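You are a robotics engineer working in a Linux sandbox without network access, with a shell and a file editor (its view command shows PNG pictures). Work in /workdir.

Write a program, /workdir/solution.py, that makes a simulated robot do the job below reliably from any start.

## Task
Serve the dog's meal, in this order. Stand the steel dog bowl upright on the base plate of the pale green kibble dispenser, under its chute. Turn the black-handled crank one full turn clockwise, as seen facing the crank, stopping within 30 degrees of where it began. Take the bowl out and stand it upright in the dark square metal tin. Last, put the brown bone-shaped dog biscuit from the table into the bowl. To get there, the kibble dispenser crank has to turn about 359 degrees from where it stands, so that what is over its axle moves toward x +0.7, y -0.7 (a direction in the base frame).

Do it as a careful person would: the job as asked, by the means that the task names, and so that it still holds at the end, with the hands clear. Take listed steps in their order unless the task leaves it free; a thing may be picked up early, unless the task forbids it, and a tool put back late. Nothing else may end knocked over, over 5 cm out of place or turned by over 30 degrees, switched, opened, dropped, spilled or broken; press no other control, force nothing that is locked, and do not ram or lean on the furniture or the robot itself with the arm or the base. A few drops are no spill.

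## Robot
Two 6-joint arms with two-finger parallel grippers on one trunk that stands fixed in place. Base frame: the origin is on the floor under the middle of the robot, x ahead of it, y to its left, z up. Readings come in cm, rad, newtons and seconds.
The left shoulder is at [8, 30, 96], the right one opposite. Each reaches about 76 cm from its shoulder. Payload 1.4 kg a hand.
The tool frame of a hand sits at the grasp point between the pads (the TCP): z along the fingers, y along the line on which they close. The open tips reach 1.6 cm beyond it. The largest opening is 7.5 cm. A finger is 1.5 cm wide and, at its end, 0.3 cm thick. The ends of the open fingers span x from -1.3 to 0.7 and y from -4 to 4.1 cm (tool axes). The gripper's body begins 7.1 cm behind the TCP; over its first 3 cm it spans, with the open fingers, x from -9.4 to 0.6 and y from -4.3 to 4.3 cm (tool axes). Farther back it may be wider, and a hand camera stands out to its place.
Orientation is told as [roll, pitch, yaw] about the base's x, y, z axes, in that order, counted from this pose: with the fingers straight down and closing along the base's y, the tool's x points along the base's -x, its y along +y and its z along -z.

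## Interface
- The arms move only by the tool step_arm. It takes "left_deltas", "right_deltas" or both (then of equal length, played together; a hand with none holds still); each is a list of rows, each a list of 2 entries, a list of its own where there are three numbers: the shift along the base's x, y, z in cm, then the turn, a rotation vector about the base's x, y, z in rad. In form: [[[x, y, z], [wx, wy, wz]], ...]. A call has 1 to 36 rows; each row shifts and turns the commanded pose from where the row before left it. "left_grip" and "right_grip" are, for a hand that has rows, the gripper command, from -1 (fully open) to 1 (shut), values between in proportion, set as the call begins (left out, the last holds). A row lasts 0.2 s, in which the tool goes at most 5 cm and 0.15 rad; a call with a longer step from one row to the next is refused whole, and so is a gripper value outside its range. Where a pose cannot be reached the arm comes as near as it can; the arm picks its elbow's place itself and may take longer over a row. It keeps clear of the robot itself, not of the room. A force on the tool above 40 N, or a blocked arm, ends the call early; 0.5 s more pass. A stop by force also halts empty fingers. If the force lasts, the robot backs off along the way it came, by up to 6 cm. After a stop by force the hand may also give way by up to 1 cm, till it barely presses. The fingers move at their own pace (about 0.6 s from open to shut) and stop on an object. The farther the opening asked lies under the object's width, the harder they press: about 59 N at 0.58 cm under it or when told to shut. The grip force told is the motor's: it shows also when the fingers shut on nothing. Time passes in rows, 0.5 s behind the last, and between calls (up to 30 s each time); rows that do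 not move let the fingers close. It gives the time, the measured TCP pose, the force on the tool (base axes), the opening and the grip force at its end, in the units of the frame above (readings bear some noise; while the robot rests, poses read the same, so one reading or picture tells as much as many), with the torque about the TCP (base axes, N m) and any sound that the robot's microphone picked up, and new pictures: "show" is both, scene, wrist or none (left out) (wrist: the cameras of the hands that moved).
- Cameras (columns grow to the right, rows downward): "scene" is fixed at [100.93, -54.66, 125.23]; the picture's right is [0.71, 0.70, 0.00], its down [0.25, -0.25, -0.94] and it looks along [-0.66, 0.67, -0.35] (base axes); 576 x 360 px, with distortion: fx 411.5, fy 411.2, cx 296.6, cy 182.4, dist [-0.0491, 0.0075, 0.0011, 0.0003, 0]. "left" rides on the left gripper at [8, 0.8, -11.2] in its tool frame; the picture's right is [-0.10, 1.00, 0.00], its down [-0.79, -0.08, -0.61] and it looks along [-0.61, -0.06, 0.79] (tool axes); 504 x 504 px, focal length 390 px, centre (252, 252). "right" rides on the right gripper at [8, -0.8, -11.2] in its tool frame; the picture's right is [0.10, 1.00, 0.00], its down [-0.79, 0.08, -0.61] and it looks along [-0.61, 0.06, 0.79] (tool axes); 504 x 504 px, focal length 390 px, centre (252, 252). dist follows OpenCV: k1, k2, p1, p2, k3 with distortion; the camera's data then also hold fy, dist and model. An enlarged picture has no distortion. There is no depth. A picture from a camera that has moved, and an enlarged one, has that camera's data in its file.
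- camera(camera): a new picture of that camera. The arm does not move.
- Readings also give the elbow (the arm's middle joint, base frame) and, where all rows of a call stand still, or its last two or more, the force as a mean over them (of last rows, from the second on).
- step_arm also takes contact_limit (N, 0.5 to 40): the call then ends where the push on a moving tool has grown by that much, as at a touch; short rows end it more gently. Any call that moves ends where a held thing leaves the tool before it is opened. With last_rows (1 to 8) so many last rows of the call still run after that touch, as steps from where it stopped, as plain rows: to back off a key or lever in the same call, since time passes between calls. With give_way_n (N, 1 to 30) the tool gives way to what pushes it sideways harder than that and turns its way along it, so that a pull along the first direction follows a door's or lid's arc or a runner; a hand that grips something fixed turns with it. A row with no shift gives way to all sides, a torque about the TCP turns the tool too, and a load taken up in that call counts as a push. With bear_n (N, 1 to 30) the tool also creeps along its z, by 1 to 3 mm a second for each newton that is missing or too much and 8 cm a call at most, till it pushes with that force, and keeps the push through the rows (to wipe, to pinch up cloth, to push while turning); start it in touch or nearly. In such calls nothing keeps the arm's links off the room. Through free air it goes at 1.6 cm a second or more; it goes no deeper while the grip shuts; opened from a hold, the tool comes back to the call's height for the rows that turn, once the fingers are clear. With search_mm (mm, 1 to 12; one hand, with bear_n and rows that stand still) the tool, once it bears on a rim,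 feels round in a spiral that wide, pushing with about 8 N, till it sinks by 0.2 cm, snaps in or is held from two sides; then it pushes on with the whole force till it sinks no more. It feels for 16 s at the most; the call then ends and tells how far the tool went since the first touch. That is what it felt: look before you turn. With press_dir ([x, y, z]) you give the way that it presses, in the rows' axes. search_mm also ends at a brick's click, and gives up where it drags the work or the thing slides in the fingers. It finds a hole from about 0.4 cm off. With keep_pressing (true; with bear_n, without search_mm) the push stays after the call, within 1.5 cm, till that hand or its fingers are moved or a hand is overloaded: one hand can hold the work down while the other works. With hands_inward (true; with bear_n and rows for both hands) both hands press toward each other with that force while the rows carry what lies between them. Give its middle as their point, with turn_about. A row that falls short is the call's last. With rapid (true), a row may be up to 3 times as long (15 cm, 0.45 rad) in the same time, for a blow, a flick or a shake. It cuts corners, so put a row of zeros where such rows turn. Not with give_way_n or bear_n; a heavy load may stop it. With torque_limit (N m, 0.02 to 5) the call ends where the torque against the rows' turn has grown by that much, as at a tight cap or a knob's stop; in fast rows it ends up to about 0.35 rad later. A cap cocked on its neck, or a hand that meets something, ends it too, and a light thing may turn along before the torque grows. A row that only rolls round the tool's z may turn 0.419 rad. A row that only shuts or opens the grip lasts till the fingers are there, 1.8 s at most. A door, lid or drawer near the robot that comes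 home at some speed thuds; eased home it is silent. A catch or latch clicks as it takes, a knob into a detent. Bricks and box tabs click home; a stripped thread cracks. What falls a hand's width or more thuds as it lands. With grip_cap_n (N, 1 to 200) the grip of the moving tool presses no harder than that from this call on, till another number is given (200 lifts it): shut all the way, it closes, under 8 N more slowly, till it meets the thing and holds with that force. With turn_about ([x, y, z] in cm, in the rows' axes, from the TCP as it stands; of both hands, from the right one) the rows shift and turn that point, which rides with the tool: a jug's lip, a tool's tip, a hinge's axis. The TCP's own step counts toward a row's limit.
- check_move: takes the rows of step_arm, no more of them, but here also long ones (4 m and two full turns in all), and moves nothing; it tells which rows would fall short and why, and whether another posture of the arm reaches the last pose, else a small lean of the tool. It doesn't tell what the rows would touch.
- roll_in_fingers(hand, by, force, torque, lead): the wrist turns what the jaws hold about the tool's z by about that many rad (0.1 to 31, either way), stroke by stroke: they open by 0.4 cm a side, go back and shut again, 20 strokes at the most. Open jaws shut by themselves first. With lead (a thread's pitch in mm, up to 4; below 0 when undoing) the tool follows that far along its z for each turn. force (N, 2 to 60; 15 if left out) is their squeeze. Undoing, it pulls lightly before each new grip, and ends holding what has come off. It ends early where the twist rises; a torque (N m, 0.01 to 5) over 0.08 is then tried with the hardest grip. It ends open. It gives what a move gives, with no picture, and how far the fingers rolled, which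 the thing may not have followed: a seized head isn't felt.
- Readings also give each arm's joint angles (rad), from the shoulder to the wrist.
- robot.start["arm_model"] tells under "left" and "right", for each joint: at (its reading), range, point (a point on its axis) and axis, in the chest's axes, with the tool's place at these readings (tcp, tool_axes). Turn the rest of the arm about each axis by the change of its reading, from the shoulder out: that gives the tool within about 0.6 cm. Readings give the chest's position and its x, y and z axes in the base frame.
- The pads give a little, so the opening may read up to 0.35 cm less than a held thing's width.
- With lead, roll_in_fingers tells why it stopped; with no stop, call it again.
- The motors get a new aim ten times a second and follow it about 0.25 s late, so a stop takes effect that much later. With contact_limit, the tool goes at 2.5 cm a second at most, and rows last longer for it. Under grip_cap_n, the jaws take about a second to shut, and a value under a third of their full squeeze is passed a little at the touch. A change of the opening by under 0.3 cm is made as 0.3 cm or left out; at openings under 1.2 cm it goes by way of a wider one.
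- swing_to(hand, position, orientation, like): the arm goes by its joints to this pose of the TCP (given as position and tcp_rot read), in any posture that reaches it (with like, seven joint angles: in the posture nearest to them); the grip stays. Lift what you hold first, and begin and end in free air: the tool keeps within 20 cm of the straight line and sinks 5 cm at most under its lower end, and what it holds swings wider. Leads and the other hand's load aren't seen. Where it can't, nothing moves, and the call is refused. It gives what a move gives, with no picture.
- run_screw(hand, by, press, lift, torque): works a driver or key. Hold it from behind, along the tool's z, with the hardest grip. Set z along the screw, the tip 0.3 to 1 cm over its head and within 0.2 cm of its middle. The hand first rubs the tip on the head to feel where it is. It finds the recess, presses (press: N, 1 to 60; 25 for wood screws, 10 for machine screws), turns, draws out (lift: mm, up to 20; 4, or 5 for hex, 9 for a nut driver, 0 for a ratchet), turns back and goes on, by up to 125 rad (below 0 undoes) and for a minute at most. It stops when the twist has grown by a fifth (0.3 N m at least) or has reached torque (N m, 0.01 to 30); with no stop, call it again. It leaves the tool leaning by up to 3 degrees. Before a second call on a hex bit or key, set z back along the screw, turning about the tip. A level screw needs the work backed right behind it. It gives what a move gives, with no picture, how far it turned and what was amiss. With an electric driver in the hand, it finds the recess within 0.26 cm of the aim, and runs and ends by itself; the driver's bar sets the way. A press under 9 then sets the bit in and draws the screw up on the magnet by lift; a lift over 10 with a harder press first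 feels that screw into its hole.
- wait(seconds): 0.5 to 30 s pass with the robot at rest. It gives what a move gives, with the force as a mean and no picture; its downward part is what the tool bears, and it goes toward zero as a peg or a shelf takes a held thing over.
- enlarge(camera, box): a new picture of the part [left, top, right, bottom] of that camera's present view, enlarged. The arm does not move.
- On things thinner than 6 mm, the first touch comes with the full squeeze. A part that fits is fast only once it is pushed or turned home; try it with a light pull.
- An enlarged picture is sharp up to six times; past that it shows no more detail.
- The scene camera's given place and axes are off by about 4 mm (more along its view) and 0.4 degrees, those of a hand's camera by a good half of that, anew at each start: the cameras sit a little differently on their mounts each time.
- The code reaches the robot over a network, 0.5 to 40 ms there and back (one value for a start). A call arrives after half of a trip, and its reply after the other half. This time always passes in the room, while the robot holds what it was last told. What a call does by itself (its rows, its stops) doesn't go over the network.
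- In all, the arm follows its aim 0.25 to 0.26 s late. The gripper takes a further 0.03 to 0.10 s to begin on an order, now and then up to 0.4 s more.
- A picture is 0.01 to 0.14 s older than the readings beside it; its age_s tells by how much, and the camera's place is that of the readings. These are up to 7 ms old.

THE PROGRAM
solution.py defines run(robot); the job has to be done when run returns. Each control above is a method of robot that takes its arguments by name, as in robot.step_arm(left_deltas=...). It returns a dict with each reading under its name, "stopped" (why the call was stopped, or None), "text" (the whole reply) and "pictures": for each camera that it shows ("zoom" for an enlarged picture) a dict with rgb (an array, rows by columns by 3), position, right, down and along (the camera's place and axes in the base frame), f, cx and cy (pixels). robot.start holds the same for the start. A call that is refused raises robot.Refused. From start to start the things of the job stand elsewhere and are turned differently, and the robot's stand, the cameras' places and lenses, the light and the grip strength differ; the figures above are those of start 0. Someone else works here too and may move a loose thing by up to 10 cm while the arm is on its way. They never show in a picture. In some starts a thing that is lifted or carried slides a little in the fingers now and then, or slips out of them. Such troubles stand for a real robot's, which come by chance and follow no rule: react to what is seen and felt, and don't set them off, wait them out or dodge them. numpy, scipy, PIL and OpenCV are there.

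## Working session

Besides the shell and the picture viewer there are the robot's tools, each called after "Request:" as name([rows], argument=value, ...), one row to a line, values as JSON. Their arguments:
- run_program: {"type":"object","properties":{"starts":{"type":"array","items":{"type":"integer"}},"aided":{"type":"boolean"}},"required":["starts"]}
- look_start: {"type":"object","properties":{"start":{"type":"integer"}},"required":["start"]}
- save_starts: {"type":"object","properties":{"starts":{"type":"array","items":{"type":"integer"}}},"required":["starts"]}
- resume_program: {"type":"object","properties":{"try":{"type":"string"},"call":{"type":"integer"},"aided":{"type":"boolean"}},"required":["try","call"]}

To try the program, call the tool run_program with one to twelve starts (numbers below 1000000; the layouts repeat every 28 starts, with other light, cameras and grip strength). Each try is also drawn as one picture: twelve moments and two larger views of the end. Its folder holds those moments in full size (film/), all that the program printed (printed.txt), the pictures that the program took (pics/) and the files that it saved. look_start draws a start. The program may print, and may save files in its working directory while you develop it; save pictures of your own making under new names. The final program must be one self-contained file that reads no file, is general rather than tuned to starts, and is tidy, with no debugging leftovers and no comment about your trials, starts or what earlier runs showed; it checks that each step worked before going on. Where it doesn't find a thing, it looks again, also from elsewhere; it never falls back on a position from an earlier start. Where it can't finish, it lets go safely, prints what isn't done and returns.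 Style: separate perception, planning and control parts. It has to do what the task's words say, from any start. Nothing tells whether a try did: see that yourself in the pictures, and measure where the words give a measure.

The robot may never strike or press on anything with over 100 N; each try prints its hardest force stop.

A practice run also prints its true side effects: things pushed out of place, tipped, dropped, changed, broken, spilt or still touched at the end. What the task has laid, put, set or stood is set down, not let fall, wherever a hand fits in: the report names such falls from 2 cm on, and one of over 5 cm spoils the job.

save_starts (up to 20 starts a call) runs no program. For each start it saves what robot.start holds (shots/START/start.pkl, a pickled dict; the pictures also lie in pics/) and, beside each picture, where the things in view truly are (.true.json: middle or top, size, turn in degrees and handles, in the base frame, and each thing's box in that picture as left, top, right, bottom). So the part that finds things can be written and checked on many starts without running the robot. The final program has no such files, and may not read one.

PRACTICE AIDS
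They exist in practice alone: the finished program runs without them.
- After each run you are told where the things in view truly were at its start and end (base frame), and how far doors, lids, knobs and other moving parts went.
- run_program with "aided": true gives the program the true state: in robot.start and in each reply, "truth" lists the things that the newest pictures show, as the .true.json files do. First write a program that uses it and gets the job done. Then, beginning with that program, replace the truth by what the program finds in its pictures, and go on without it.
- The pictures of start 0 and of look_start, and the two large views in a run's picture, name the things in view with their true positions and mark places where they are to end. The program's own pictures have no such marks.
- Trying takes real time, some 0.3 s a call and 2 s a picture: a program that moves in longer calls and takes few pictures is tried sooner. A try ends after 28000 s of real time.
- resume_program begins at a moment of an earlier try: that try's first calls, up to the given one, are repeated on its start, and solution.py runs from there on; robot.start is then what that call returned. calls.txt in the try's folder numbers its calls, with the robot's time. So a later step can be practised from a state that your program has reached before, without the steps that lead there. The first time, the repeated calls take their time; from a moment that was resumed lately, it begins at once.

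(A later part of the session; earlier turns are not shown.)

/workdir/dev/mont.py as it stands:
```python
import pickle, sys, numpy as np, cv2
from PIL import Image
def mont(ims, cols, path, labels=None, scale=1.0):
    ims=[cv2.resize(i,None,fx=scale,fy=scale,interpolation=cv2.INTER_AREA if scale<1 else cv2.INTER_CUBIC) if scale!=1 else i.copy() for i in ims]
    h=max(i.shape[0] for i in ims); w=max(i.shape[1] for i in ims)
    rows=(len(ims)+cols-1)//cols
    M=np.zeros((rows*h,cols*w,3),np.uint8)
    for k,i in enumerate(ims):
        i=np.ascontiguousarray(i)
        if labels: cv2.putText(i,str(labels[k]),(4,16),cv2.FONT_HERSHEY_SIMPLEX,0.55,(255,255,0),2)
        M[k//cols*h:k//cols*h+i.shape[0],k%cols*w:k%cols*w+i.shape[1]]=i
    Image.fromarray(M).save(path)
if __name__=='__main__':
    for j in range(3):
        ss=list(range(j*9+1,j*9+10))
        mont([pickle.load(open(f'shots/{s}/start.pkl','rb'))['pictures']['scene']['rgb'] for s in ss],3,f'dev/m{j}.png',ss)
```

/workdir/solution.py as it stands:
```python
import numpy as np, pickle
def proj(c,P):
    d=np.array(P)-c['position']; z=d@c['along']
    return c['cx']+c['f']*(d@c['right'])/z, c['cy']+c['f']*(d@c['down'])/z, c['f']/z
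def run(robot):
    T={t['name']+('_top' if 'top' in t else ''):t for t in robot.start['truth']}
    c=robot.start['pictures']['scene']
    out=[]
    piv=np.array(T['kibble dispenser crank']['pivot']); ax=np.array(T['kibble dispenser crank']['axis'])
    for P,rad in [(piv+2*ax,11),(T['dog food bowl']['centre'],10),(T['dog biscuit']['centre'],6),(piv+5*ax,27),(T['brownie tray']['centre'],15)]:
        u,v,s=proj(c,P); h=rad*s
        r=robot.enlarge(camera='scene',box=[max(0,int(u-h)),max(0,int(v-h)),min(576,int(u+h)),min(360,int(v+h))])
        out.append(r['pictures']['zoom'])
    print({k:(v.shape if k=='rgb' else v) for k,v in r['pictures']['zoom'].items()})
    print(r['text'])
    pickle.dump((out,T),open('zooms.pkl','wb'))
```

Request:
run_program(starts=[12,10], aided=true)

```text
start 12: the program ran to its end; ended at 0 s after 5 calls; force stops 0; side effects: none; picture: runs/004_start12/film.png
truly, at the start (base frame, cm): dog food bowl middle [39.2, 8.8, 77.8], turned 127.0 degrees; kibble dispenser stand top [68.6, 2.1, 76.2], turned -45.0 degrees; kibble dispenser crank middle [68.9, -2.3, 98.1], turned to 1.2 degrees (shut 0.0, open 360.0); brownie tray top [63.8, 36.6, 75.4], turned 49.0 degrees; dog biscuit middle [43.8, 20.8, 75.5], turned 135.0 degrees; brownie tray middle [63.8, 36.6, 77.0], turned 49.0 degrees; kibble dispenser middle [70.7, 4.2, 98.5], turned -45.0 degrees
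truly, at the end (base frame, cm): dog food bowl middle [39.2, 8.8, 77.8], turned 127.0 degrees; kibble dispenser stand top [68.6, 2.1, 76.2], turned -45.0 degrees; kibble dispenser crank middle [68.9, -2.3, 98.1], turned to 1.2 degrees (shut 0.0, open 360.0); brownie tray top [63.8, 36.6, 75.4], turned 49.0 degrees; dog biscuit middle [43.8, 20.8, 75.5], turned 135.0 degrees; brownie tray middle [63.8, 36.6, 77.0], turned 49.0 degrees; kibble dispenser middle [70.7, 4.2, 98.5], turned -45.0 degrees
truly, parts that move: kibble dispenser crank turns from 0 (shut) to 360 (open) degrees: 1.2 at the start, 1.2 to 1.2 on the way, 1.2 at the end
{'position': array([118.17, -52.52, 120.96]), 'right': array([0.6524, 0.7578, 0.    ]), 'down': array([ 0.2115, -0.1821, -0.9603]), 'along': array([-0.7277,  0.6265, -0.279 ]), 'f': 1268.8, 'cx': -90.7, 'cy': 7.6, 'age_s': 0.12, 'rgb': (358, 576, 3)}
3.08 times; it has an f, cx and cy of its own

start 10: the program ran to its end; ended at 0 s after 5 calls; force stops 0; side effects: none; picture: runs/004_start10/film.png
truly, at the start (base frame, cm): dog food bowl middle [40.0, 3.3, 77.8], turned -161.0 degrees; kibble dispenser stand top [68.6, -4.9, 76.2], turned -45.0 degrees; kibble dispenser crank middle [68.9, -9.3, 98.1], turned to 1.2 degrees (shut 0.0, open 360.0); brownie tray top [60.8, 21.5, 75.4], turned 130.0 degrees; dog biscuit middle [27.6, 12.5, 75.5], turned 132.0 degrees; brownie tray middle [60.8, 21.5, 77.0], turned 130.0 degrees
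truly, at the end (base frame, cm): dog food bowl middle [40.0, 3.3, 77.8], turned -161.0 degrees; kibble dispenser stand top [68.6, -4.9, 76.2], turned -45.0 degrees; kibble dispenser crank middle [68.9, -9.3, 98.1], turned to 1.2 degrees (shut 0.0, open 360.0); brownie tray top [60.8, 21.5, 75.4], turned 130.0 degrees; dog biscuit middle [27.6, 12.5, 75.5], turned 132.0 degrees; brownie tray middle [60.8, 21.5, 77.0], turned 130.0 degrees
truly, parts that move: kibble dispenser crank turns from 0 (shut) to 360 (open) degrees: 1.2 at the start, 1.2 to 1.2 on the way, 1.2 at the end
{'position': array([  27.12, -111.13,  133.48]), 'right': array([ 0.9689, -0.2474,  0.    ]), 'down': array([-0.0708, -0.2774, -0.9581]), 'along': array([ 0.2371,  0.9283, -0.2863]), 'f': 1758.4, 'cx': 292.1, 'cy': 1.5, 'age_s': 0.032, 'rgb': (358, 576, 3)}
3.76 times; it has an f, cx and cy of its own
```

```bash
cd /workdir; ls runs/004_start12 runs/004_start12/*/ ; cat runs/004_start12/calls.txt; python3 -c "
import sys; sys.path.insert(0,'dev')
from mont import mont; import pickle
a=pickle.load(open('runs/004_start12/zooms.pkl','rb'))[0]; b=pickle.load(open('runs/004_start10/zooms.pkl','rb'))[0]
mont([a[0]['rgb'],a[1]['rgb'],a[2]['rgb'],b[0]['rgb'],b[3]['rgb'],a[3]['rgb']],3,'dev/a.png')"
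```

```text
runs/004_start12:
calls.txt
film
film.png
pics
printed.txt
solution.py
zooms.pkl

runs/004_start12/film/:
00_0s.png
01_0s.png
02_0s.png
03_0s.png
04_0s.png
05_0s.png
06_0s.png
07_0s.png
08_0s.png
09_0s.png
10_0s.png
11_0s.png

runs/004_start12/pics/:
000_left.json
000_left.png
000_right.json
000_right.png
000_scene.json
000_scene.png
001_zoom.json
001_zoom.png
002_zoom.json
002_zoom.png
003_zoom.json
003_zoom.png
004_zoom.json
004_zoom.png
005_zoom.json
005_zoom.png
1 0.0 s enlarge
2 0.1 s enlarge
3 0.1 s enlarge
4 0.1 s enlarge
5 0.1 s enlarge
```

View /workdir/dev/a.png

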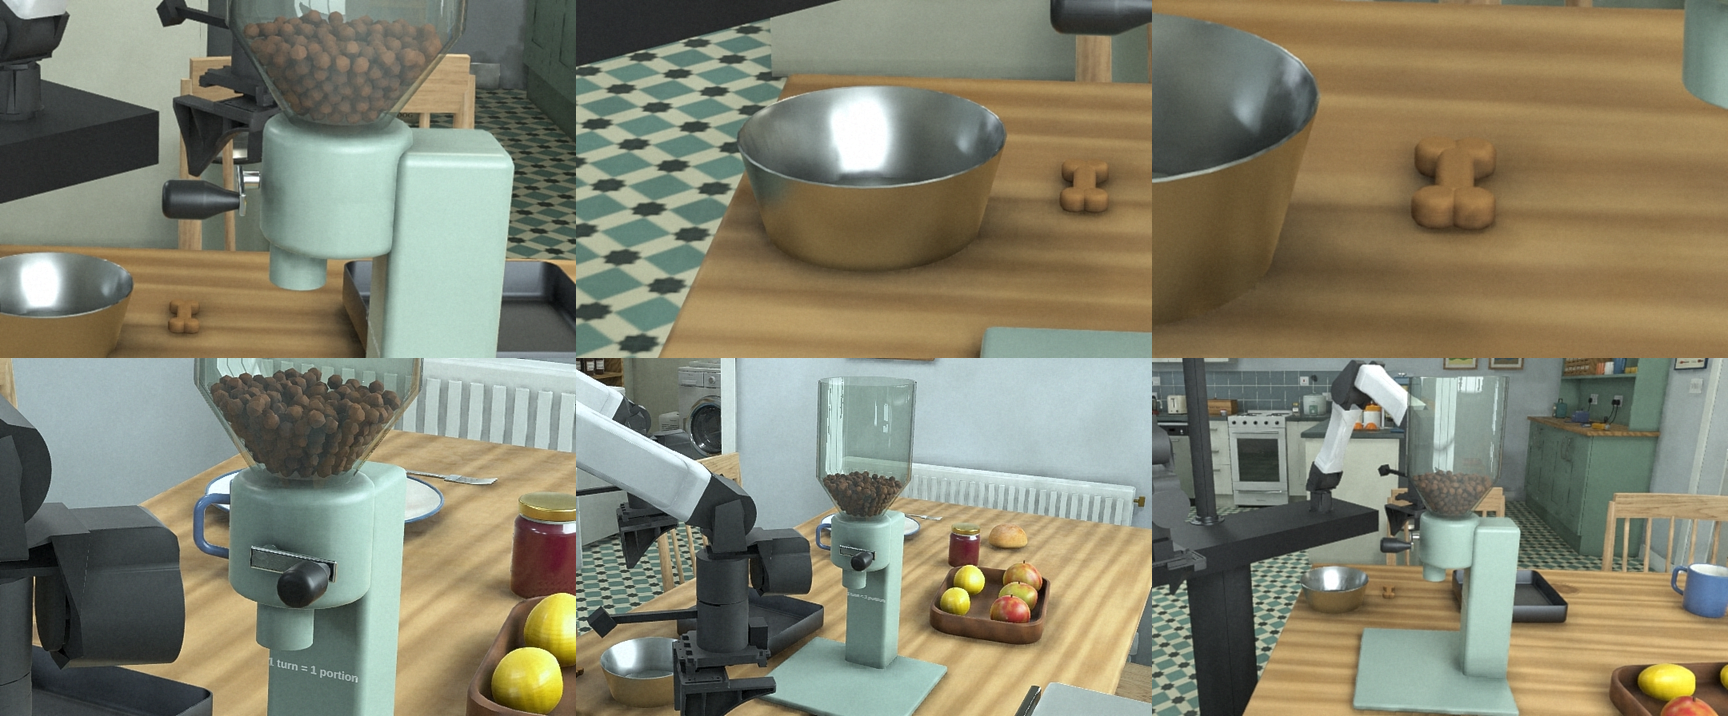

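```bash
cd /workdir; cat > dev/lib.py <<'E'
import pickle, json, numpy as np, cv2, sys
from PIL import Image
from mont import mont
def start(s): return pickle.load(open(f'/workdir/shots/{s}/start.pkl','rb'))
def tdict(l): return {t['name']+('_top' if 'top' in t else ''):t for t in l}
def truth(s):
    T={}
    for c in ['left','right','scene']:
        T.update(tdict(json.load(open(f'/workdir/shots/{s}/pics/000_{c}.true.json'))['things']))
    return T
def proj(c,P):
    d=np.asarray(P,float)-c['position']; z=d@c['along']
    x,y=(d@c['right'])/z,(d@c['down'])/z
    if 'dist' in c:
        k1,k2,p1,p2,k3=c['dist']; r=x*x+y*y; k=1+r*(k1+r*(k2+r*k3))
        x,y=x*k+2*p1*x*y+p2*(r+2*x*x),y*k+p1*(r+2*y*y)+2*p2*x*y
    return np.stack([c['cx']+c['f']*x,c['cy']+c.get('fy',c['f'])*y],-1)
def ray(c,u,v):
    d=c['along']+c['right']*(u-c['cx'])/c['f']+c['down']*(v-c['cy'])/c['f']; return d/np.linalg.norm(d)
def dframe(T):
    a=np.array(T['kibble dispenser crank']['axis'],float); a/=np.linalg.norm(a)
    s=np.array([a[1],-a[0],0]); o=np.array(T['kibble dispenser stand_top']['top'])+3*a; o[2]=75
    return o,np.stack([s,a,[0,0,1]],1)
E
cat > dev/g1.py <<'E'
from lib import *
Z,T=pickle.load(open('../runs/004_start12/zooms.pkl','rb')); o,R=dframe(T)
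def hit(c,u,v,axis,val):
    p=R.T@(c['position']-o); d=R.T@ray(c,u,v); return np.round(p+d*(val-p[axis])/d[axis],2)
c=Z[0]
print('pivot px',proj(c,T['kibble dispenser crank']['pivot']),'handle',proj(c,T['kibble dispenser crank']['handles'][0]), R.T@(np.array(T['kibble dispenser crank']['pivot'])-o))
for n,u,v,s in [('handle tip',162,199,4),('handle top',180,180,4),('handle bot',180,219,4),('handle root',239,203,4),('arm',243,203,4),('housing front',261,190,0),('housing back',400,190,0),('hous bottom front',262,238,0),('hous top front',263,133,0),('chute f',269,275,0),('chute b',326,275,0),('chute bottom',298,281,0),('col front top',403,152,3.5),('col back top',513,156,3.5),('hopper f',214,20,0),('hopper b',466,15,0)]:
    print(n,hit(c,u,v,0,s))
c=Z[3]
for n,u,v,s in [('hop top f',1410-1152,377-358,0),('hop top b',1508-1152,377-358,0)]: print(n,hit(c,u,v,0,s))
for n,u,v in [('plate',1362-1152,630-358),('plate',1354-1152,705-358),('plate',1518-1152,708-358),('col',1465-1152,672-358),('col',1505-1152,675-358)]: print(n,hit(c,u,v,2,1.2))
Z,T=pickle.load(open('../runs/004_start10/zooms.pkl','rb')); o,R=dframe(T)
c=Z[3]
for n,u,v in [('plate',817-576,637-358),('plate',946-576,668-358),('col',845-576,661-358),('col',884-576,669-358),('col',896-576,655-358)]: print(n,hit(c,u,v,2,1.2))
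c=Z[0]
for n,u,v,a in [('arm end',251,548-358,-2.55),('arm end',251,566-358,-2.55),('arm other',335,563-358,-2.55),('arm other',335,582-358,-2.55),('handle tip',298,586-358,-8)]: print(n,hit(c,u,v,1,a))
E
cd dev; python3 g1.py
```

```text
pivot px [255.55874952 179.41637971] handle [185.82168811 199.40802596] [ 6.50746673e-15 -2.57573593e+00  2.32000000e+01]
handle tip [ 4.   -8.22 23.11]
handle top [ 4.   -7.18 24.3 ]
handle bot [ 4.   -7.14 21.89]
handle root [ 4.   -3.71 22.97]
arm [ 4.   -3.47 22.98]
housing front [ 0.   -2.22 22.53]
housing back [-0.    6.22 22.73]
hous bottom front [ 0.   -2.05 19.39]
hous top front [ 0.   -2.23 26.17]
chute f [ 0.   -1.52 16.94]
chute b [ 0.    2.02 17.04]
chute bottom [-0.    0.3  16.59]
col front top [ 3.5   5.63 26.14]
col back top [ 3.5  11.86 26.03]
hopper f [ 0.   -5.37 33.07]
hopper b [ 0.    9.31 33.56]
hop top f [ 0.   -4.41 46.93]
hop top b [ 0.    9.19 46.91]
plate [-10.99 -11.76   1.2 ]
plate [ 11.91 -11.48   1.2 ]
plate [10.85 12.11  1.2 ]
col [2.01 5.77 1.2 ]
col [ 2.4  12.04  1.2 ]
plate [-11.39  10.6    1.2 ]
plate [11.89 10.11  1.2 ]
col [-3.13  4.22  1.2 ]
col [3.47 4.7  1.2 ]
col [ 3.2  10.65  1.2 ]
arm end [-1.63 -2.55 22.89]
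arm end [-1.59 -2.55 21.73]
arm other [ 3.93 -2.55 22.83]
arm other [ 3.98 -2.55 21.63]
handle tip [ 3.88 -8.   22.92]
```

```bash
cd /workdir; cat > dev/kin.py <<'E'
import numpy as np
from scipy.spatial.transform import Rotation
DOWN=np.diag([-1.0,1.0,-1.0])
def rot(v): return Rotation.from_rotvec(v).as_matrix()
def rotvec(R): return Rotation.from_matrix(R).as_rotvec()
def unit(v): v=np.asarray(v,float); return v/np.linalg.norm(v)
def rpy_to_R(rpy): return Rotation.from_euler('xyz',rpy).as_matrix()@DOWN
def R_to_rpy(R): return Rotation.from_matrix(R@DOWN).as_euler('xyz')
class Kin:
    def __init__(s,start,side):
        m=start['arm_model'][side]; C=np.array(start['chest axes'],float).T; c=np.array(start['chest position'],float)
        keep=[i for i,a in enumerate(m['axis']) if np.linalg.norm(a)>0.5]; s.keep=keep
        s.P=np.array(m['point'])[keep]@C.T+c; s.A=np.array(m['axis'])[keep]@C.T
        s.A/=np.linalg.norm(s.A,axis=1)[:,None]
        s.q0=np.array(m['at'])[keep]; s.lim=np.array(m['range'])[keep]
        s.tcp=C@np.array(m['tcp'])+c; U,_,V=np.linalg.svd(C@np.array(m['tool_axes']).T); s.R0=U@V
        s.sign=np.sign(s.A[0,2])
        P,A=s.P,s.A
        s.L1=np.linalg.norm(P[2]-P[1]); s.L2=np.linalg.norm(P[3]-P[2])
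        s.L3=np.linalg.norm(np.cross(P[4]-P[3],A[4]))
        w=P[4]+A[4]*((P[5]-P[4])@A[4]); s.wt=s.R0.T@(w-s.tcp)
        s.r0=np.linalg.norm((P[1]-P[0])[:2])
        u,f=P[2]-P[1],P[3]-P[2]
        s.bend0=s.q0[2]-np.arccos(unit(u)@unit(f))
    def fk(s,q,all=False):
        R=np.eye(3); t=np.zeros(3); pts=[]; axs=[]
        for i in range(6):
            pts.append(R@s.P[i]+t); axs.append(R@s.A[i])
            r=rot(s.A[i]*(q[i]-s.q0[i])); t=t+R@(s.P[i]-r@s.P[i]); R=R@r
        if all: return R@s.tcp+t,R@s.R0,np.array(pts),np.array(axs)
        return R@s.tcp+t,R@s.R0
    def ik(s,p,R):
        """returns q, joints(shoulder, elbow, wrist pitch, wrist yaw), slack (cm of reach left)"""
        w=p+R@s.wt; d=w[:2]-s.P[0,:2]; az=np.arctan2(d[1],d[0])
        e=np.array([np.cos(az),np.sin(az),0]); n=np.array([-e[1],e[0],0]); z=R[:,2]
        lat=np.arcsin(np.clip(z@n,-1,1)); th=np.arctan2(z@e,z[2])%(2*np.pi)
        link=e*np.sin(th)+np.array([0,0,np.cos(th)])
        w5=w-s.L3*link; sh=np.array([*(s.P[0,:2]+s.r0*e[:2]),s.P[1,2]])
        r,h=(w5-sh)@e,(w5-sh)[2]; D=np.hypot(r,h)
        bend=np.arccos(np.clip((D*D-s.L1**2-s.L2**2)/(2*s.L1*s.L2),-1,1))
        q2=np.arctan2(r,h)-np.arctan2(s.L2*np.sin(bend),s.L1+s.L2*np.cos(bend))
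        q4=bend+s.bend0; q5=th-q2-q4
        x0=np.cross(n,link); y0=np.cross(z,x0)
        roll=np.arctan2(R[:,0]@y0,R[:,0]@x0)
        q=np.array([s.sign*az,q2,q4,q5,np.pi/2-s.sign*lat,s.sign*roll])
        el=sh+s.L1*(e*np.sin(q2)+np.array([0,0,np.cos(q2)]))
        return q,np.array([sh,el,w5,w]),s.L1+s.L2-D
    def margin(s,q): return np.minimum(q-s.lim[:,0],s.lim[:,1]-q).min()
if __name__=='__main__':
    from lib import *
    st=start(3)
    for side in ['left','right']:
        k=Kin(st,side); print(k.L1,k.L2,k.L3,k.wt,k.r0,k.bend0,k.sign)
        print(np.abs(k.R0-rpy_to_R(st[side+'_tcp_rot'])).max())
        for i in range(4):
            q=k.q0+np.random.uniform(-.45,.45,6); p,R=k.fk(q); print(np.round(k.ik(p,R)[0]-q,3))
    for s in range(28):
        st=start(s); print(s,st['left_position'],st['right_position'],st['chest position'],end='; ') if s in (4,14,16,20,25) else 0
E
cd dev; python3 kin.py
```

```text
26.394607403786104 25.232633631866495 7.397240528854483 [-4.40076358e+00 -1.35040252e-03 -1.66262194e+01] 2.000024999843752 0.24010826444810474 -1.0
0.000701658972726041
[ 0. -0.  0.  0. -0. -0.]
[ 0. -0.  0.  0. -0. -0.]
[ 0. -0.  0.  0. -0. -0.]
[ 0. -0.  0.  0. -0. -0.]
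26.399208321462975 25.225538646379785 7.401847334507766 [-4.40491673e+00  1.54940608e-04 -1.66240498e+01] 2.000024999843752 0.24000758321423876 1.0
0.0009930647965611505
[-0.  0. -0.  0.  0. -0.]
[-0.  0. -0.  0.  0. -0.]
[-0.  0. -0.  0. -0. -0.]
[-0.  0. -0.  0.  0. -0.]
4 [39.33, 30.05, 89.09] [39.76, -29.97, 88.42] [-0.0, -0.0, 96.01]; 14 [39.65, 30.04, 88.65] [39.76, -30.28, 88.48] [-0.0, -0.01, 96.01]; 16 [39.73, 29.95, 88.49] [30.3, -29.98, 88.42] [-0.02, 0.02, 95.99]; 20 [39.79, 29.94, 88.57] [30.65, -30.11, 88.41] [-0.01, -0.0, 96.0]; 25 [39.64, 30.09, 88.78] [39.68, -30.02, 88.48] [-0.0, 0.01, 96.01]; 
```

```bash
cd /workdir; cat > dev/ex_head.py <<'E'
import pickle, time
class Rig:
    def __init__(s,robot):
        s.r=robot; s.last=robot.start; s.kin={h:Kin(robot.start,h) for h in ('left','right')}; s.log=[]
    def pose(s,h): return np.array(s.last[h+'_position'],float), rpy_to_R(s.last[h+'_tcp_rot'])
    def q(s,h): return np.array(s.last[h+'_joint angles'])[s.kin[h].keep]
    def step(s,h,rows,grip=None,**kw):
        a={h+'_deltas':[[list(map(float,d)),list(map(float,w))] for d,w in rows]}
        if grip is not None: a[h+'_grip']=grip
        r=s.r.step_arm(**a,**kw); s.last={**s.last,**r}
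        if r['stopped']: print('STOPPED',r['stopped'])
        return r
    def line(s,h,p,R,v=3.0,w=0.12,**kw):
        p0,R0=s.pose(h); d=np.array(p)-p0; t=rotvec(R@R0.T)
        n=int(max(1,np.ceil(np.linalg.norm(d)/v),np.ceil(np.linalg.norm(t)/w)))
        rows=[(d/n,t/n)]*n
        while rows:
            r=s.step(h,rows[:36],**kw); rows=rows[36:]
        return r
    def jmove(s,h,p,R,**kw):
        k=s.kin[h]; q1,_,sl=k.ik(np.array(p,float),R); q0=s.q(h)
        assert sl>0 and k.margin(q1)>0,(q1,sl)
        n=2
        while True:
            P=[k.fk(q0+(q1-q0)*i/n) for i in range(n+1)]
            rows=[(b[0]-a[0],rotvec(b[1]@a[1].T)) for a,b in zip(P,P[1:])]
            if all(np.linalg.norm(d)<4 and np.linalg.norm(t)<0.14 for d,t in rows): break
            n+=1
        while rows:
            r=s.step(h,rows[:36],**kw); rows=rows[36:]
        return r
    def err(s,h,p,R):
        p0,R0=s.pose(h); return f'err {np.round(p0-p,2)} rot {np.round(np.degrees(rotvec(R0@R.T)),1)} F {s.last[h+"_force"]} t {s.last["clock"]}'
    def snap(s,h,tag=''):
        r=s.r.camera(camera=h); c=r['pictures'][h]
        s.log.append(dict(tag=tag,hand=h,pic=c,read={k:v for k,v in s.last.items() if k not in('pictures','text','arm_model')},truth=r.get('truth'))); return c
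    def zoomhand(s,h,rad=17):
        c=s.r.start['pictures']['scene']; p,R=s.pose(h); P=p+R@np.array([-2,0,-9.]); d=P-c['position']; z=d@c['along']
        u,v,k=c['cx']+c['f']*(d@c['right'])/z, c['cy']+c['f']*(d@c['down'])/z, c['f']/z*rad
        if not(0<u<576 and 0<v<360): return
        r=s.r.enlarge(camera='scene',box=[max(0,int(u-k)),max(0,int(v-k)),min(576,int(u+k)),min(360,int(v+k))])
        s.log.append(dict(tag='zoom',hand=h,pic=r['pictures']['zoom'],read={k:v for k,v in s.last.items() if k not in('pictures','text','arm_model')}))
    def save(s): pickle.dump((s.log,s.r.start),open('log.pkl','wb'))
def tool(az,pitch,roll=0):
    "degrees: heading, lean from straight down toward the heading, roll about the fingers"
    return rot([0,0,np.radians(az)])@rot([0,-np.radians(pitch),0])@DOWN@rot([0,0,np.radians(roll)])
def tdict(l): return {t['name']+('_top' if 'top' in t else ''):t for t in l}
def dframe(T):
    a=np.array(T['kibble dispenser crank']['axis'],float); a/=np.linalg.norm(a)
    s=np.array([a[1],-a[0],0]); o=np.array(T['kibble dispenser stand_top']['top'])+3*a; o[2]=75
    return o,np.stack([s,a,[0,0,1]],1)
E
cat > dev/mk.sh <<'E'
#!/bin/bash
cd /workdir/dev; (sed '/^if __name__/,$d' kin.py; cat ex_head.py $1) > ../solution.py
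E
chmod +x dev/mk.sh
cat > dev/ex1.py <<'E'
def run(robot):
    g=Rig(robot); T=tdict(robot.start['truth']); o,D=dframe(T)
    g.zoomhand('left'); g.zoomhand('right')
    for h,p,R in [('left',(30,25,108),tool(-10,0)),('left',(25,25,112),tool(-10,-15)),('left',(35,15,105),tool(-20,15)),('left',(45,10,98),tool(-20,25)),('left',(48,12,92),tool(-25,45)),('left',(48,12,94),tool(-25,60)),('left',(40,20,100),tool(-20,15,60)),('left',(40,20,100),tool(-20,15,-60)),('left',(35,30,100),tool(0,10)),
        ('right',(30,-25,108),tool(10,0)),('right',(40,-18,105),tool(25,20)),('right',(48,-14,100),tool(35,45)),('right',(50,-15,98),tool(45,70)),('right',(55,-13,98),tool(45,90)),('right',(55,-13,98),tool(45,90,90)),('right',(55,-13,98),tool(45,90,-90)),('right',(45,-20,100),tool(30,45))]:
        p=np.array(p,float)
        r=g.jmove(h,p,R); print(h,p,g.err(h,p,R))
        g.line(h,p,R); print('      ',g.err(h,p,R))
        r=g.step(h,[(np.zeros(3),np.zeros(3))]*2); print('      ',g.err(h,p,R))
        g.snap(h); g.zoomhand(h)
    print(r['text'])
    g.save()
E
dev/mk.sh ex1.py
```

```text
(no output)
```

Request:
run_program(starts=[12], aided=true)

```text
start 12: the program crashed; ended at 0 s after 2 calls; force stops 0; side effects: none; picture: runs/005_start12/film.png
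truly, at the start (base frame, cm): dog food bowl middle [39.2, 8.8, 77.8], turned 127.0 degrees; kibble dispenser stand top [68.6, 2.1, 76.2], turned -45.0 degrees; kibble dispenser crank middle [68.9, -2.3, 98.1], turned to 1.2 degrees (shut 0.0, open 360.0); brownie tray top [63.8, 36.6, 75.4], turned 49.0 degrees; dog biscuit middle [43.8, 20.8, 75.5], turned 135.0 degrees; brownie tray middle [63.8, 36.6, 77.0], turned 49.0 degrees; kibble dispenser middle [70.7, 4.2, 98.5], turned -45.0 degrees
truly, at the end (base frame, cm): dog food bowl middle [39.2, 8.8, 77.8], turned 127.0 degrees; kibble dispenser stand top [68.6, 2.1, 76.2], turned -45.0 degrees; kibble dispenser crank middle [68.9, -2.3, 98.1], turned to 1.2 degrees (shut 0.0, open 360.0); brownie tray top [63.8, 36.6, 75.4], turned 49.0 degrees; dog biscuit middle [43.8, 20.8, 75.5], turned 135.0 degrees; brownie tray middle [63.8, 36.6, 77.0], turned 49.0 degrees; kibble dispenser middle [70.7, 4.2, 98.5], turned -45.0 degrees
truly, parts that move: kibble dispenser crank turns from 0 (shut) to 360 (open) degrees: 1.2 at the start, 1.2 to 1.2 on the way, 1.2 at the end
Traceback (most recent call last):
  File "solution.py", line 106, in run
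    r=g.jmove(h,p,R); print(h,p,g.err(h,p,R))
  File "solution.py", line 70, in jmove
    assert sl>0 and k.margin(q1)>0,(q1,sl)
           ^^^^^^^^^^^^^^^^^^^^^^^
AssertionError: (array([0.20052256, 0.14127359, 1.2668511 , 1.73346797, 1.57079633,
       0.02598964]), np.float64(6.650566547343054))
```

```bash
cd /workdir/dev; cat > t1.py <<'E'
from lib import *; from kin import *
exec(open('ex_head.py').read())
k=Kin(start(0),'left')
print('least pitch by x (cols 18..66) and z')
for z in (76,80,85,90,95,100,105,110,115,120,125,130):
    row=[]
    for x in range(18,76,4):
        ok=[p for p in range(-40,121,2) if (lambda r:r[2]>0.5 and k.margin(r[0])>0.03)(k.ik(np.array([x,30.,z]),tool(0,p)))]
        row.append(f'{ok[0]}:{ok[-1]}' if ok else '-')
    print(z,' '.join(f'{r:>7}' for r in row))
E
python3 t1.py
```

```text
least pitch by x (cols 18..66) and z
76  -40:14  -40:22  -40:32  -40:40  -40:54  -36:60  -28:64  -20:68  -10:72    0:76   10:80   18:86   28:92   38:98  48:118
80  -40:22  -40:28  -40:36  -40:44  -40:54  -32:64  -24:68  -18:72  -10:76    0:80   10:84   20:88   28:94  38:100  50:110
85  -40:40  -40:44  -40:46  -40:52  -34:58  -26:68  -20:74  -14:78   -6:80    4:84   12:88   22:92   32:96  40:102  50:110
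90  -40:46  -40:54  -38:62  -32:62  -26:66  -20:74  -14:82   -8:84    0:86    8:90   16:92   26:96  34:100  44:106  54:114
95  -30:52  -26:60  -24:68  -20:74  -16:76  -10:82   -6:92    0:92    6:94   12:96   22:98  30:102  38:106  48:110  58:118
100   -2:58   -6:66   -8:76   -6:88   -4:88    0:92   2:100   8:100  12:100  20:102  28:104  36:106  44:110  52:114  62:120
105   20:58   12:74    8:84    8:98   8:100  10:104  12:108  16:106  20:108  26:108  34:110  42:112  50:116  58:120  68:120
110   34:58   26:82   22:92  20:112  18:112  20:118  22:116  24:114  28:114  36:114  42:116  50:118  56:120  64:120  74:120
115   44:58   38:82  34:104  30:120  30:120  30:120  32:120  34:120  38:120  44:120  52:120  58:120  64:120  72:120  82:120
120   54:58   48:82  44:120  42:120  40:120  40:120  42:120  44:120  48:120  54:120  60:120  66:120  72:120  80:120  90:120
125       -   58:82  54:120  52:120  50:120  50:120  52:120  56:120  60:120  64:120  70:120  76:120  82:120  90:120 100:120
130       -   66:82  64:120  62:120  60:120  60:120  64:120  66:120  70:120  74:120  80:120  84:120  92:120 100:120 114:120
```

```bash
cd /workdir/dev; cat > ex1.py <<'E'
def run(robot):
    g=Rig(robot); T=tdict(robot.start['truth']); o,D=dframe(T)
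    g.zoomhand('left'); g.zoomhand('right')
    for h,p,R in [('left',(30,22,99),tool(-20,0)),('left',(30,20,110),tool(-20,24)),('left',(35,15,104),tool(-20,15)),('left',(45,10,98),tool(-20,25)),('left',(48,12,92),tool(-25,45)),('left',(48,12,94),tool(-25,60)),('left',(40,20,100),tool(-20,15,60)),('left',(40,20,100),tool(-20,15,-60)),('left',(35,30,100),tool(0,10)),
        ('right',(30,-25,100),tool(10,0)),('right',(40,-18,105),tool(25,20)),('right',(48,-14,100),tool(35,45)),('right',(50,-15,98),tool(45,70)),('right',(55,-13,98),tool(45,90)),('right',(55,-13,98),tool(45,90,90)),('right',(55,-13,98),tool(45,90,-90)),('right',(45,-20,100),tool(30,45))]:
        p=np.array(p,float)
        try: r=g.jmove(h,p,R)
        except AssertionError as e: print('skip',p,e); continue
        print(h,p,g.err(h,p,R))
        g.line(h,p,R); print('      ',g.err(h,p,R))
        r=g.step(h,[(np.zeros(3),np.zeros(3))]*2); print('      ',g.err(h,p,R))
        g.snap(h); g.zoomhand(h)
    print(r['text'])
    g.save()
E
./mk.sh ex1.py
```

```text
(no output)
```

Request:
run_program(starts=[12], aided=true)

```text
start 12: the program ran to its end; ended at 61 s after 87 calls; force stops 0; side effects: none; picture: runs/006_start12/film.png
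truly, at the start (base frame, cm): dog food bowl middle [39.2, 8.8, 77.8], turned 127.0 degrees; kibble dispenser stand top [68.6, 2.1, 76.2], turned -45.0 degrees; kibble dispenser crank middle [68.9, -2.3, 98.1], turned to 1.2 degrees (shut 0.0, open 360.0); brownie tray top [63.8, 36.6, 75.4], turned 49.0 degrees; dog biscuit middle [43.8, 20.8, 75.5], turned 135.0 degrees; brownie tray middle [63.8, 36.6, 77.0], turned 49.0 degrees; kibble dispenser middle [70.7, 4.2, 98.5], turned -45.0 degrees
truly, at the end (base frame, cm): dog food bowl middle [39.2, 8.8, 77.8], turned 127.0 degrees; kibble dispenser stand top [68.6, 2.1, 76.2], turned -45.0 degrees; kibble dispenser crank middle [68.9, -2.3, 98.1], turned to 1.2 degrees (shut 0.0, open 360.0); brownie tray top [63.8, 36.6, 75.4], turned 49.0 degrees; dog biscuit middle [43.8, 20.8, 75.5], turned 135.0 degrees; brownie tray middle [63.8, 36.6, 77.0], turned 49.0 degrees; kibble dispenser middle [70.7, 4.2, 98.5], turned -45.0 degrees
truly, parts that move: kibble dispenser crank turns from 0 (shut) to 360 (open) degrees: 1.2 at the start, 1.2 to 1.2 on the way, 1.2 at the end
 -0.7] F [-6.6, -2.5, -4.9] t 34.6
       err [-0.22  0.14  0.01] rot [-0.1  0.2  0.3] F [-3.5, -0.5, -1.9] t 35.3
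       err [-0.22  0.14  0.02] rot [-0.1  0.2  0.3] F [-3.3, -1.9, -2.4] t 36.2
right [ 48. -14. 100.] err [ 0.34  0.22 -0.5 ] rot [-0.2  0.5  0.1] F [1.9, 1.2, 1.2] t 37.6
       err [ 0.22 -0.04  0.15] rot [ 0.2 -0.3 -0.1] F [3.8, 1.7, 1.1] t 38.3
       err [ 0.22 -0.04  0.15] rot [ 0.2 -0.3 -0.1] F [2.7, 1.7, 2.2] t 39.2
right [ 50. -15.  98.] err [-0.12  0.12 -0.13] rot [-0.1  0.4  0.1] F [4.1, 1.4, 0.3] t 40.5
       err [-0.11  0.01 -0.02] rot [ 0.1 -0.1 -0. ] F [3.1, 1.1, -0.7] t 41.2
       err [-0.11  0.   -0.02] rot [ 0.  -0.1 -0.1] F [2.5, 1.4, -1.0] t 42.2
right [ 55. -13.  98.] err [-0.11 -0.05  0.81] rot [ 0.1 -1.5 -0.1] F [-2.7, 0.6, 2.4] t 43.3
       err [-0.1   0.04  0.01] rot [ 0.2 -0.4 -0.1] F [-1.4, -0.4, 2.1] t 44.0
       err [-0.1   0.04  0.01] rot [ 0.2 -0.4 -0.1] F [-1.5, 0.0, 1.0] t 45.0
right [ 55. -13.  98.] err [ 0.04  0.05 -0.42] rot [0.5 0.4 0.8] F [-5.8, 0.5, 3.8] t 47.9
       err [ 0.11 -0.03 -0.48] rot [0.2 0.4 0.5] F [1.3, -1.1, 1.5] t 48.6
       err [ 0.13 -0.07 -0.44] rot [0.1 0.3 0.4] F [1.1, 0.6, -2.0] t 49.6
right [ 55. -13.  98.] err [ 0.3  -0.09 -0.01] rot [-0.1  0.6  0.3] F [2.5, 0.1, -0.8] t 54.8
       err [-0.04 -0.12 -0.26] rot [-0.3  0.7  0.3] F [3.6, -0.3, -1.6] t 55.5
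       err [-0.05 -0.12 -0.27] rot [-0.4  0.8  0.3] F [2.9, -0.7, -2.0] t 56.4
right [ 45. -20. 100.] err [-0.23  0.31  0.06] rot [-1.8 -0.1  0.4] F [2.8, 1.1, -1.7] t 59.8
       err [-0.08 -0.05  0.17] rot [-0.1  0.  -0.1] F [3.3, 1.7, 1.2] t 60.5
       err [-0.08 -0.05  0.17] rot [-0.2  0.1 -0. ] F [1.4, 0.2, 0.2] t 61.4
clock: 61.4
left_position: [34.86, 30.13, 99.93]
left_tcp_rot: [0.003, -0.173, 0.0]
left_force: [1.9, -0.2, -0.2]
left_mean force: [1.65, -0.24, 0.65]
left_moment: [-0.03, -0.03, 0.04]
left_width: 7.5
left_gripper_force: 0.0
left_joint angles: [-0.002, 0.073, 0.0, 1.656, 1.239, 1.573, -0.003]
left_elbow: [9.9, 30.01, 122.29]
right_position: [44.92, -20.05, 100.17]
right_tcp_rot: [-0.002, -0.782, 0.525]
right_force: [1.4, 0.2, 0.2]
right_mean force: [1.16, 0.65, -0.14]
right_moment: [-0.06, 0.01, -0.01]
right_width: 7.5
right_gripper_force: 0.1
right_joint angles: [0.178, -0.009, 0.0, 1.897, 0.501, 1.33, -0.25]
right_elbow: [7.7, -29.7, 122.41]
right joints allow a turn about the tool's z of: [2.269, -1.745]
chest position: [-0.01, -0.0, 96.0]
chest axes: [[1.0, 0.0, 0.0], [0.0, 1.0, 0.0], [0.0, 0.0, 1.0]]
```

```bash
cd /workdir/dev; python3 -c "
from lib import *
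L,st=pickle.load(open('../runs/006_start12/log.pkl','rb'))
W=[l for l in L if l['tag']!='zoom']; Z=[l for l in L if l['tag']=='zoom']
mont([l['pic']['rgb'] for l in W],6,'a.png',list(range(len(W))),0.6)
mont([Z[i]['pic']['rgb'] for i in (1,12,13,15,16,17)],3,'b.png',None,1)
"; head -12 ../runs/006_start12/printed.txt
```

```text
left [30. 22. 99.] err [ 0.37 -0.03 -0.21] rot [-0.3  0.2  0.4] F [3.8, 0.6, 1.0] t 1.6
       err [-0.04  0.02 -0.05] rot [-0.1  0.   0.1] F [0.5, 1.0, -0.2] t 2.3
       err [-0.09 -0.02 -0.03] rot [-0.  -0.1 -0.1] F [2.8, -0.9, -0.3] t 3.2
left [ 30.  20. 110.] err [-0.01  0.11 -0.05] rot [ 0.4  0.4 -0.3] F [2.2, -1.9, 2.5] t 4.5
       err [-0.17 -0.06  0.13] rot [ 0.3 -0.1  0.1] F [0.0, 1.1, -0.7] t 5.3
       err [-0.17 -0.06  0.13] rot [ 0.3 -0.1  0.1] F [1.5, 1.1, 0.6] t 6.2
left [ 35.  15. 104.] err [-0.45  0.3   0.06] rot [-0.2 -0.1  0.1] F [-5.5, 3.2, -3.8] t 7.3
       err [ 0.21 -0.08 -0.01] rot [-0.2 -0.2  0.1] F [-2.2, 2.4, -1.1] t 8.0
       err [ 0.21 -0.08  0.  ] rot [-0.2 -0.2  0.1] F [-2.4, 1.6, -1.7] t 8.9
left [45. 10. 98.] err [-0.02 -0.34  0.53] rot [-0.2 -0.2  0.1] F [-7.2, 4.9, -3.7] t 10.3
       err [ 0.19 -0.22  0.33] rot [-0.3 -0.4  0.1] F [0.2, -0.5, 1.9] t 11.0
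       err [ 0.18 -0.21  0.33] rot [-0.2 -0.3  0.2] F [-0.4, -0.4, 1.2] t 11.9
```

View /workdir/dev/a.png

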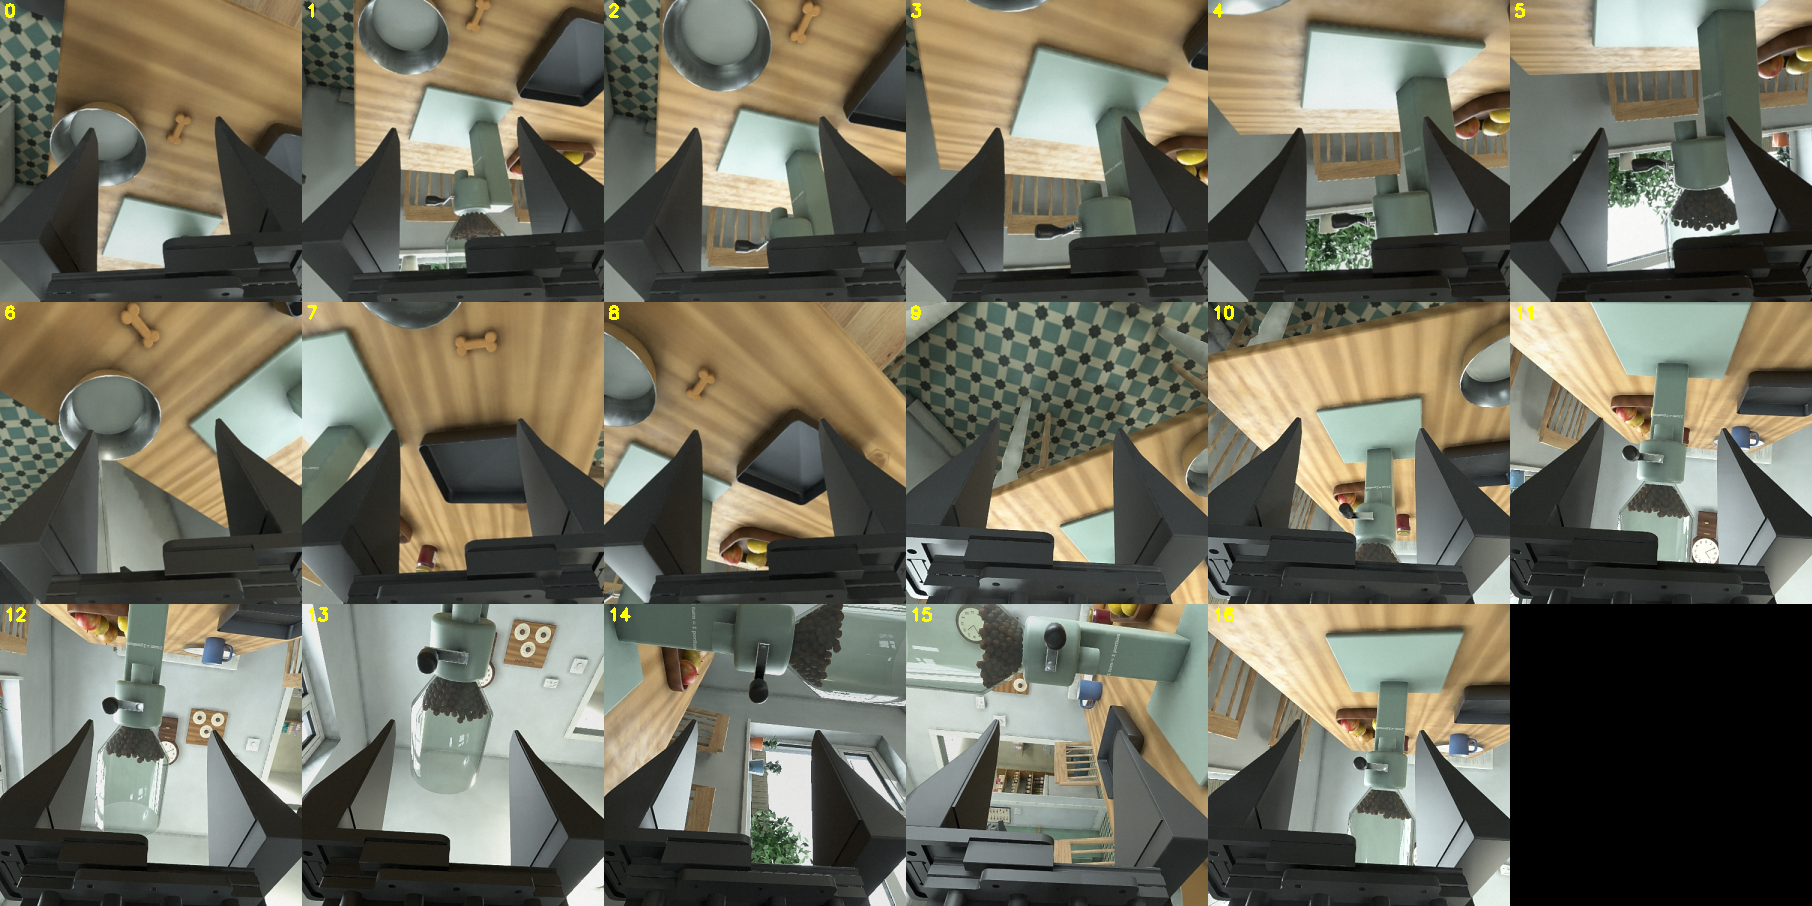

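View /workdir/dev/b.png

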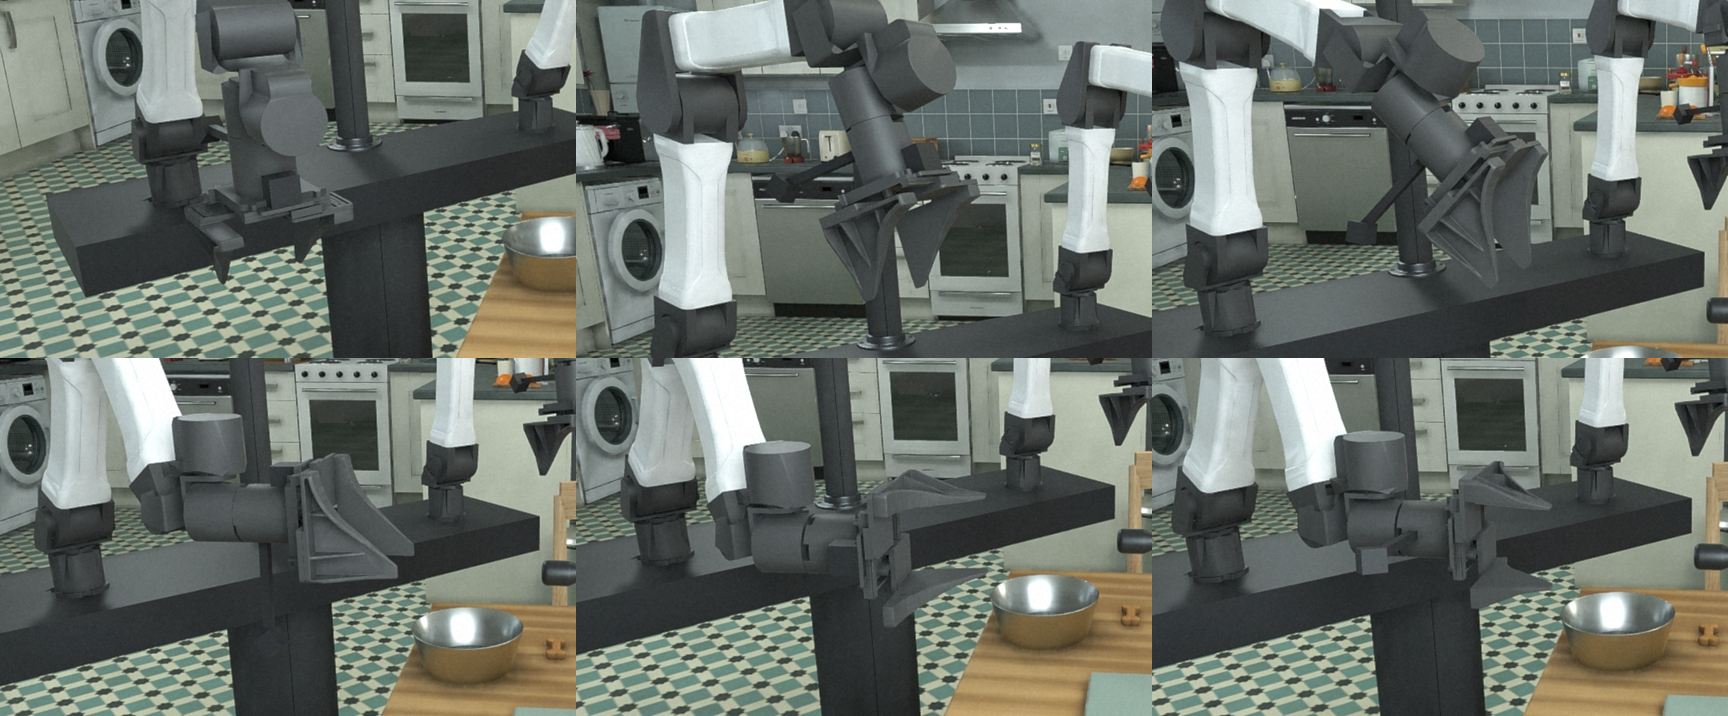

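```bash
cd /workdir/dev; python3 -c "
from lib import *
L,st=pickle.load(open('../runs/006_start12/log.pkl','rb'))
W=[l for l in L if l['tag']!='zoom']
def cm(x,lo,hi): return cv2.applyColorMap(np.uint8(np.clip((x-lo)/(hi-lo),0,1)*255),cv2.COLORMAP_TURBO)[...,::-1]
ims=[]
for i in (1,8):
    im=W[i]['pic']['rgb'][:400]; f=np.log(cv2.GaussianBlur(im.astype(np.float32),(0,0),0.8)+6)
    ims+=[im,cm(f[...,0]-f[...,2],-0.3,1.2),cm(f[...,0]-f[...,1],-0.25,0.55)]
mont(ims,3,'a.png')
"
```

```text
(no output)
```

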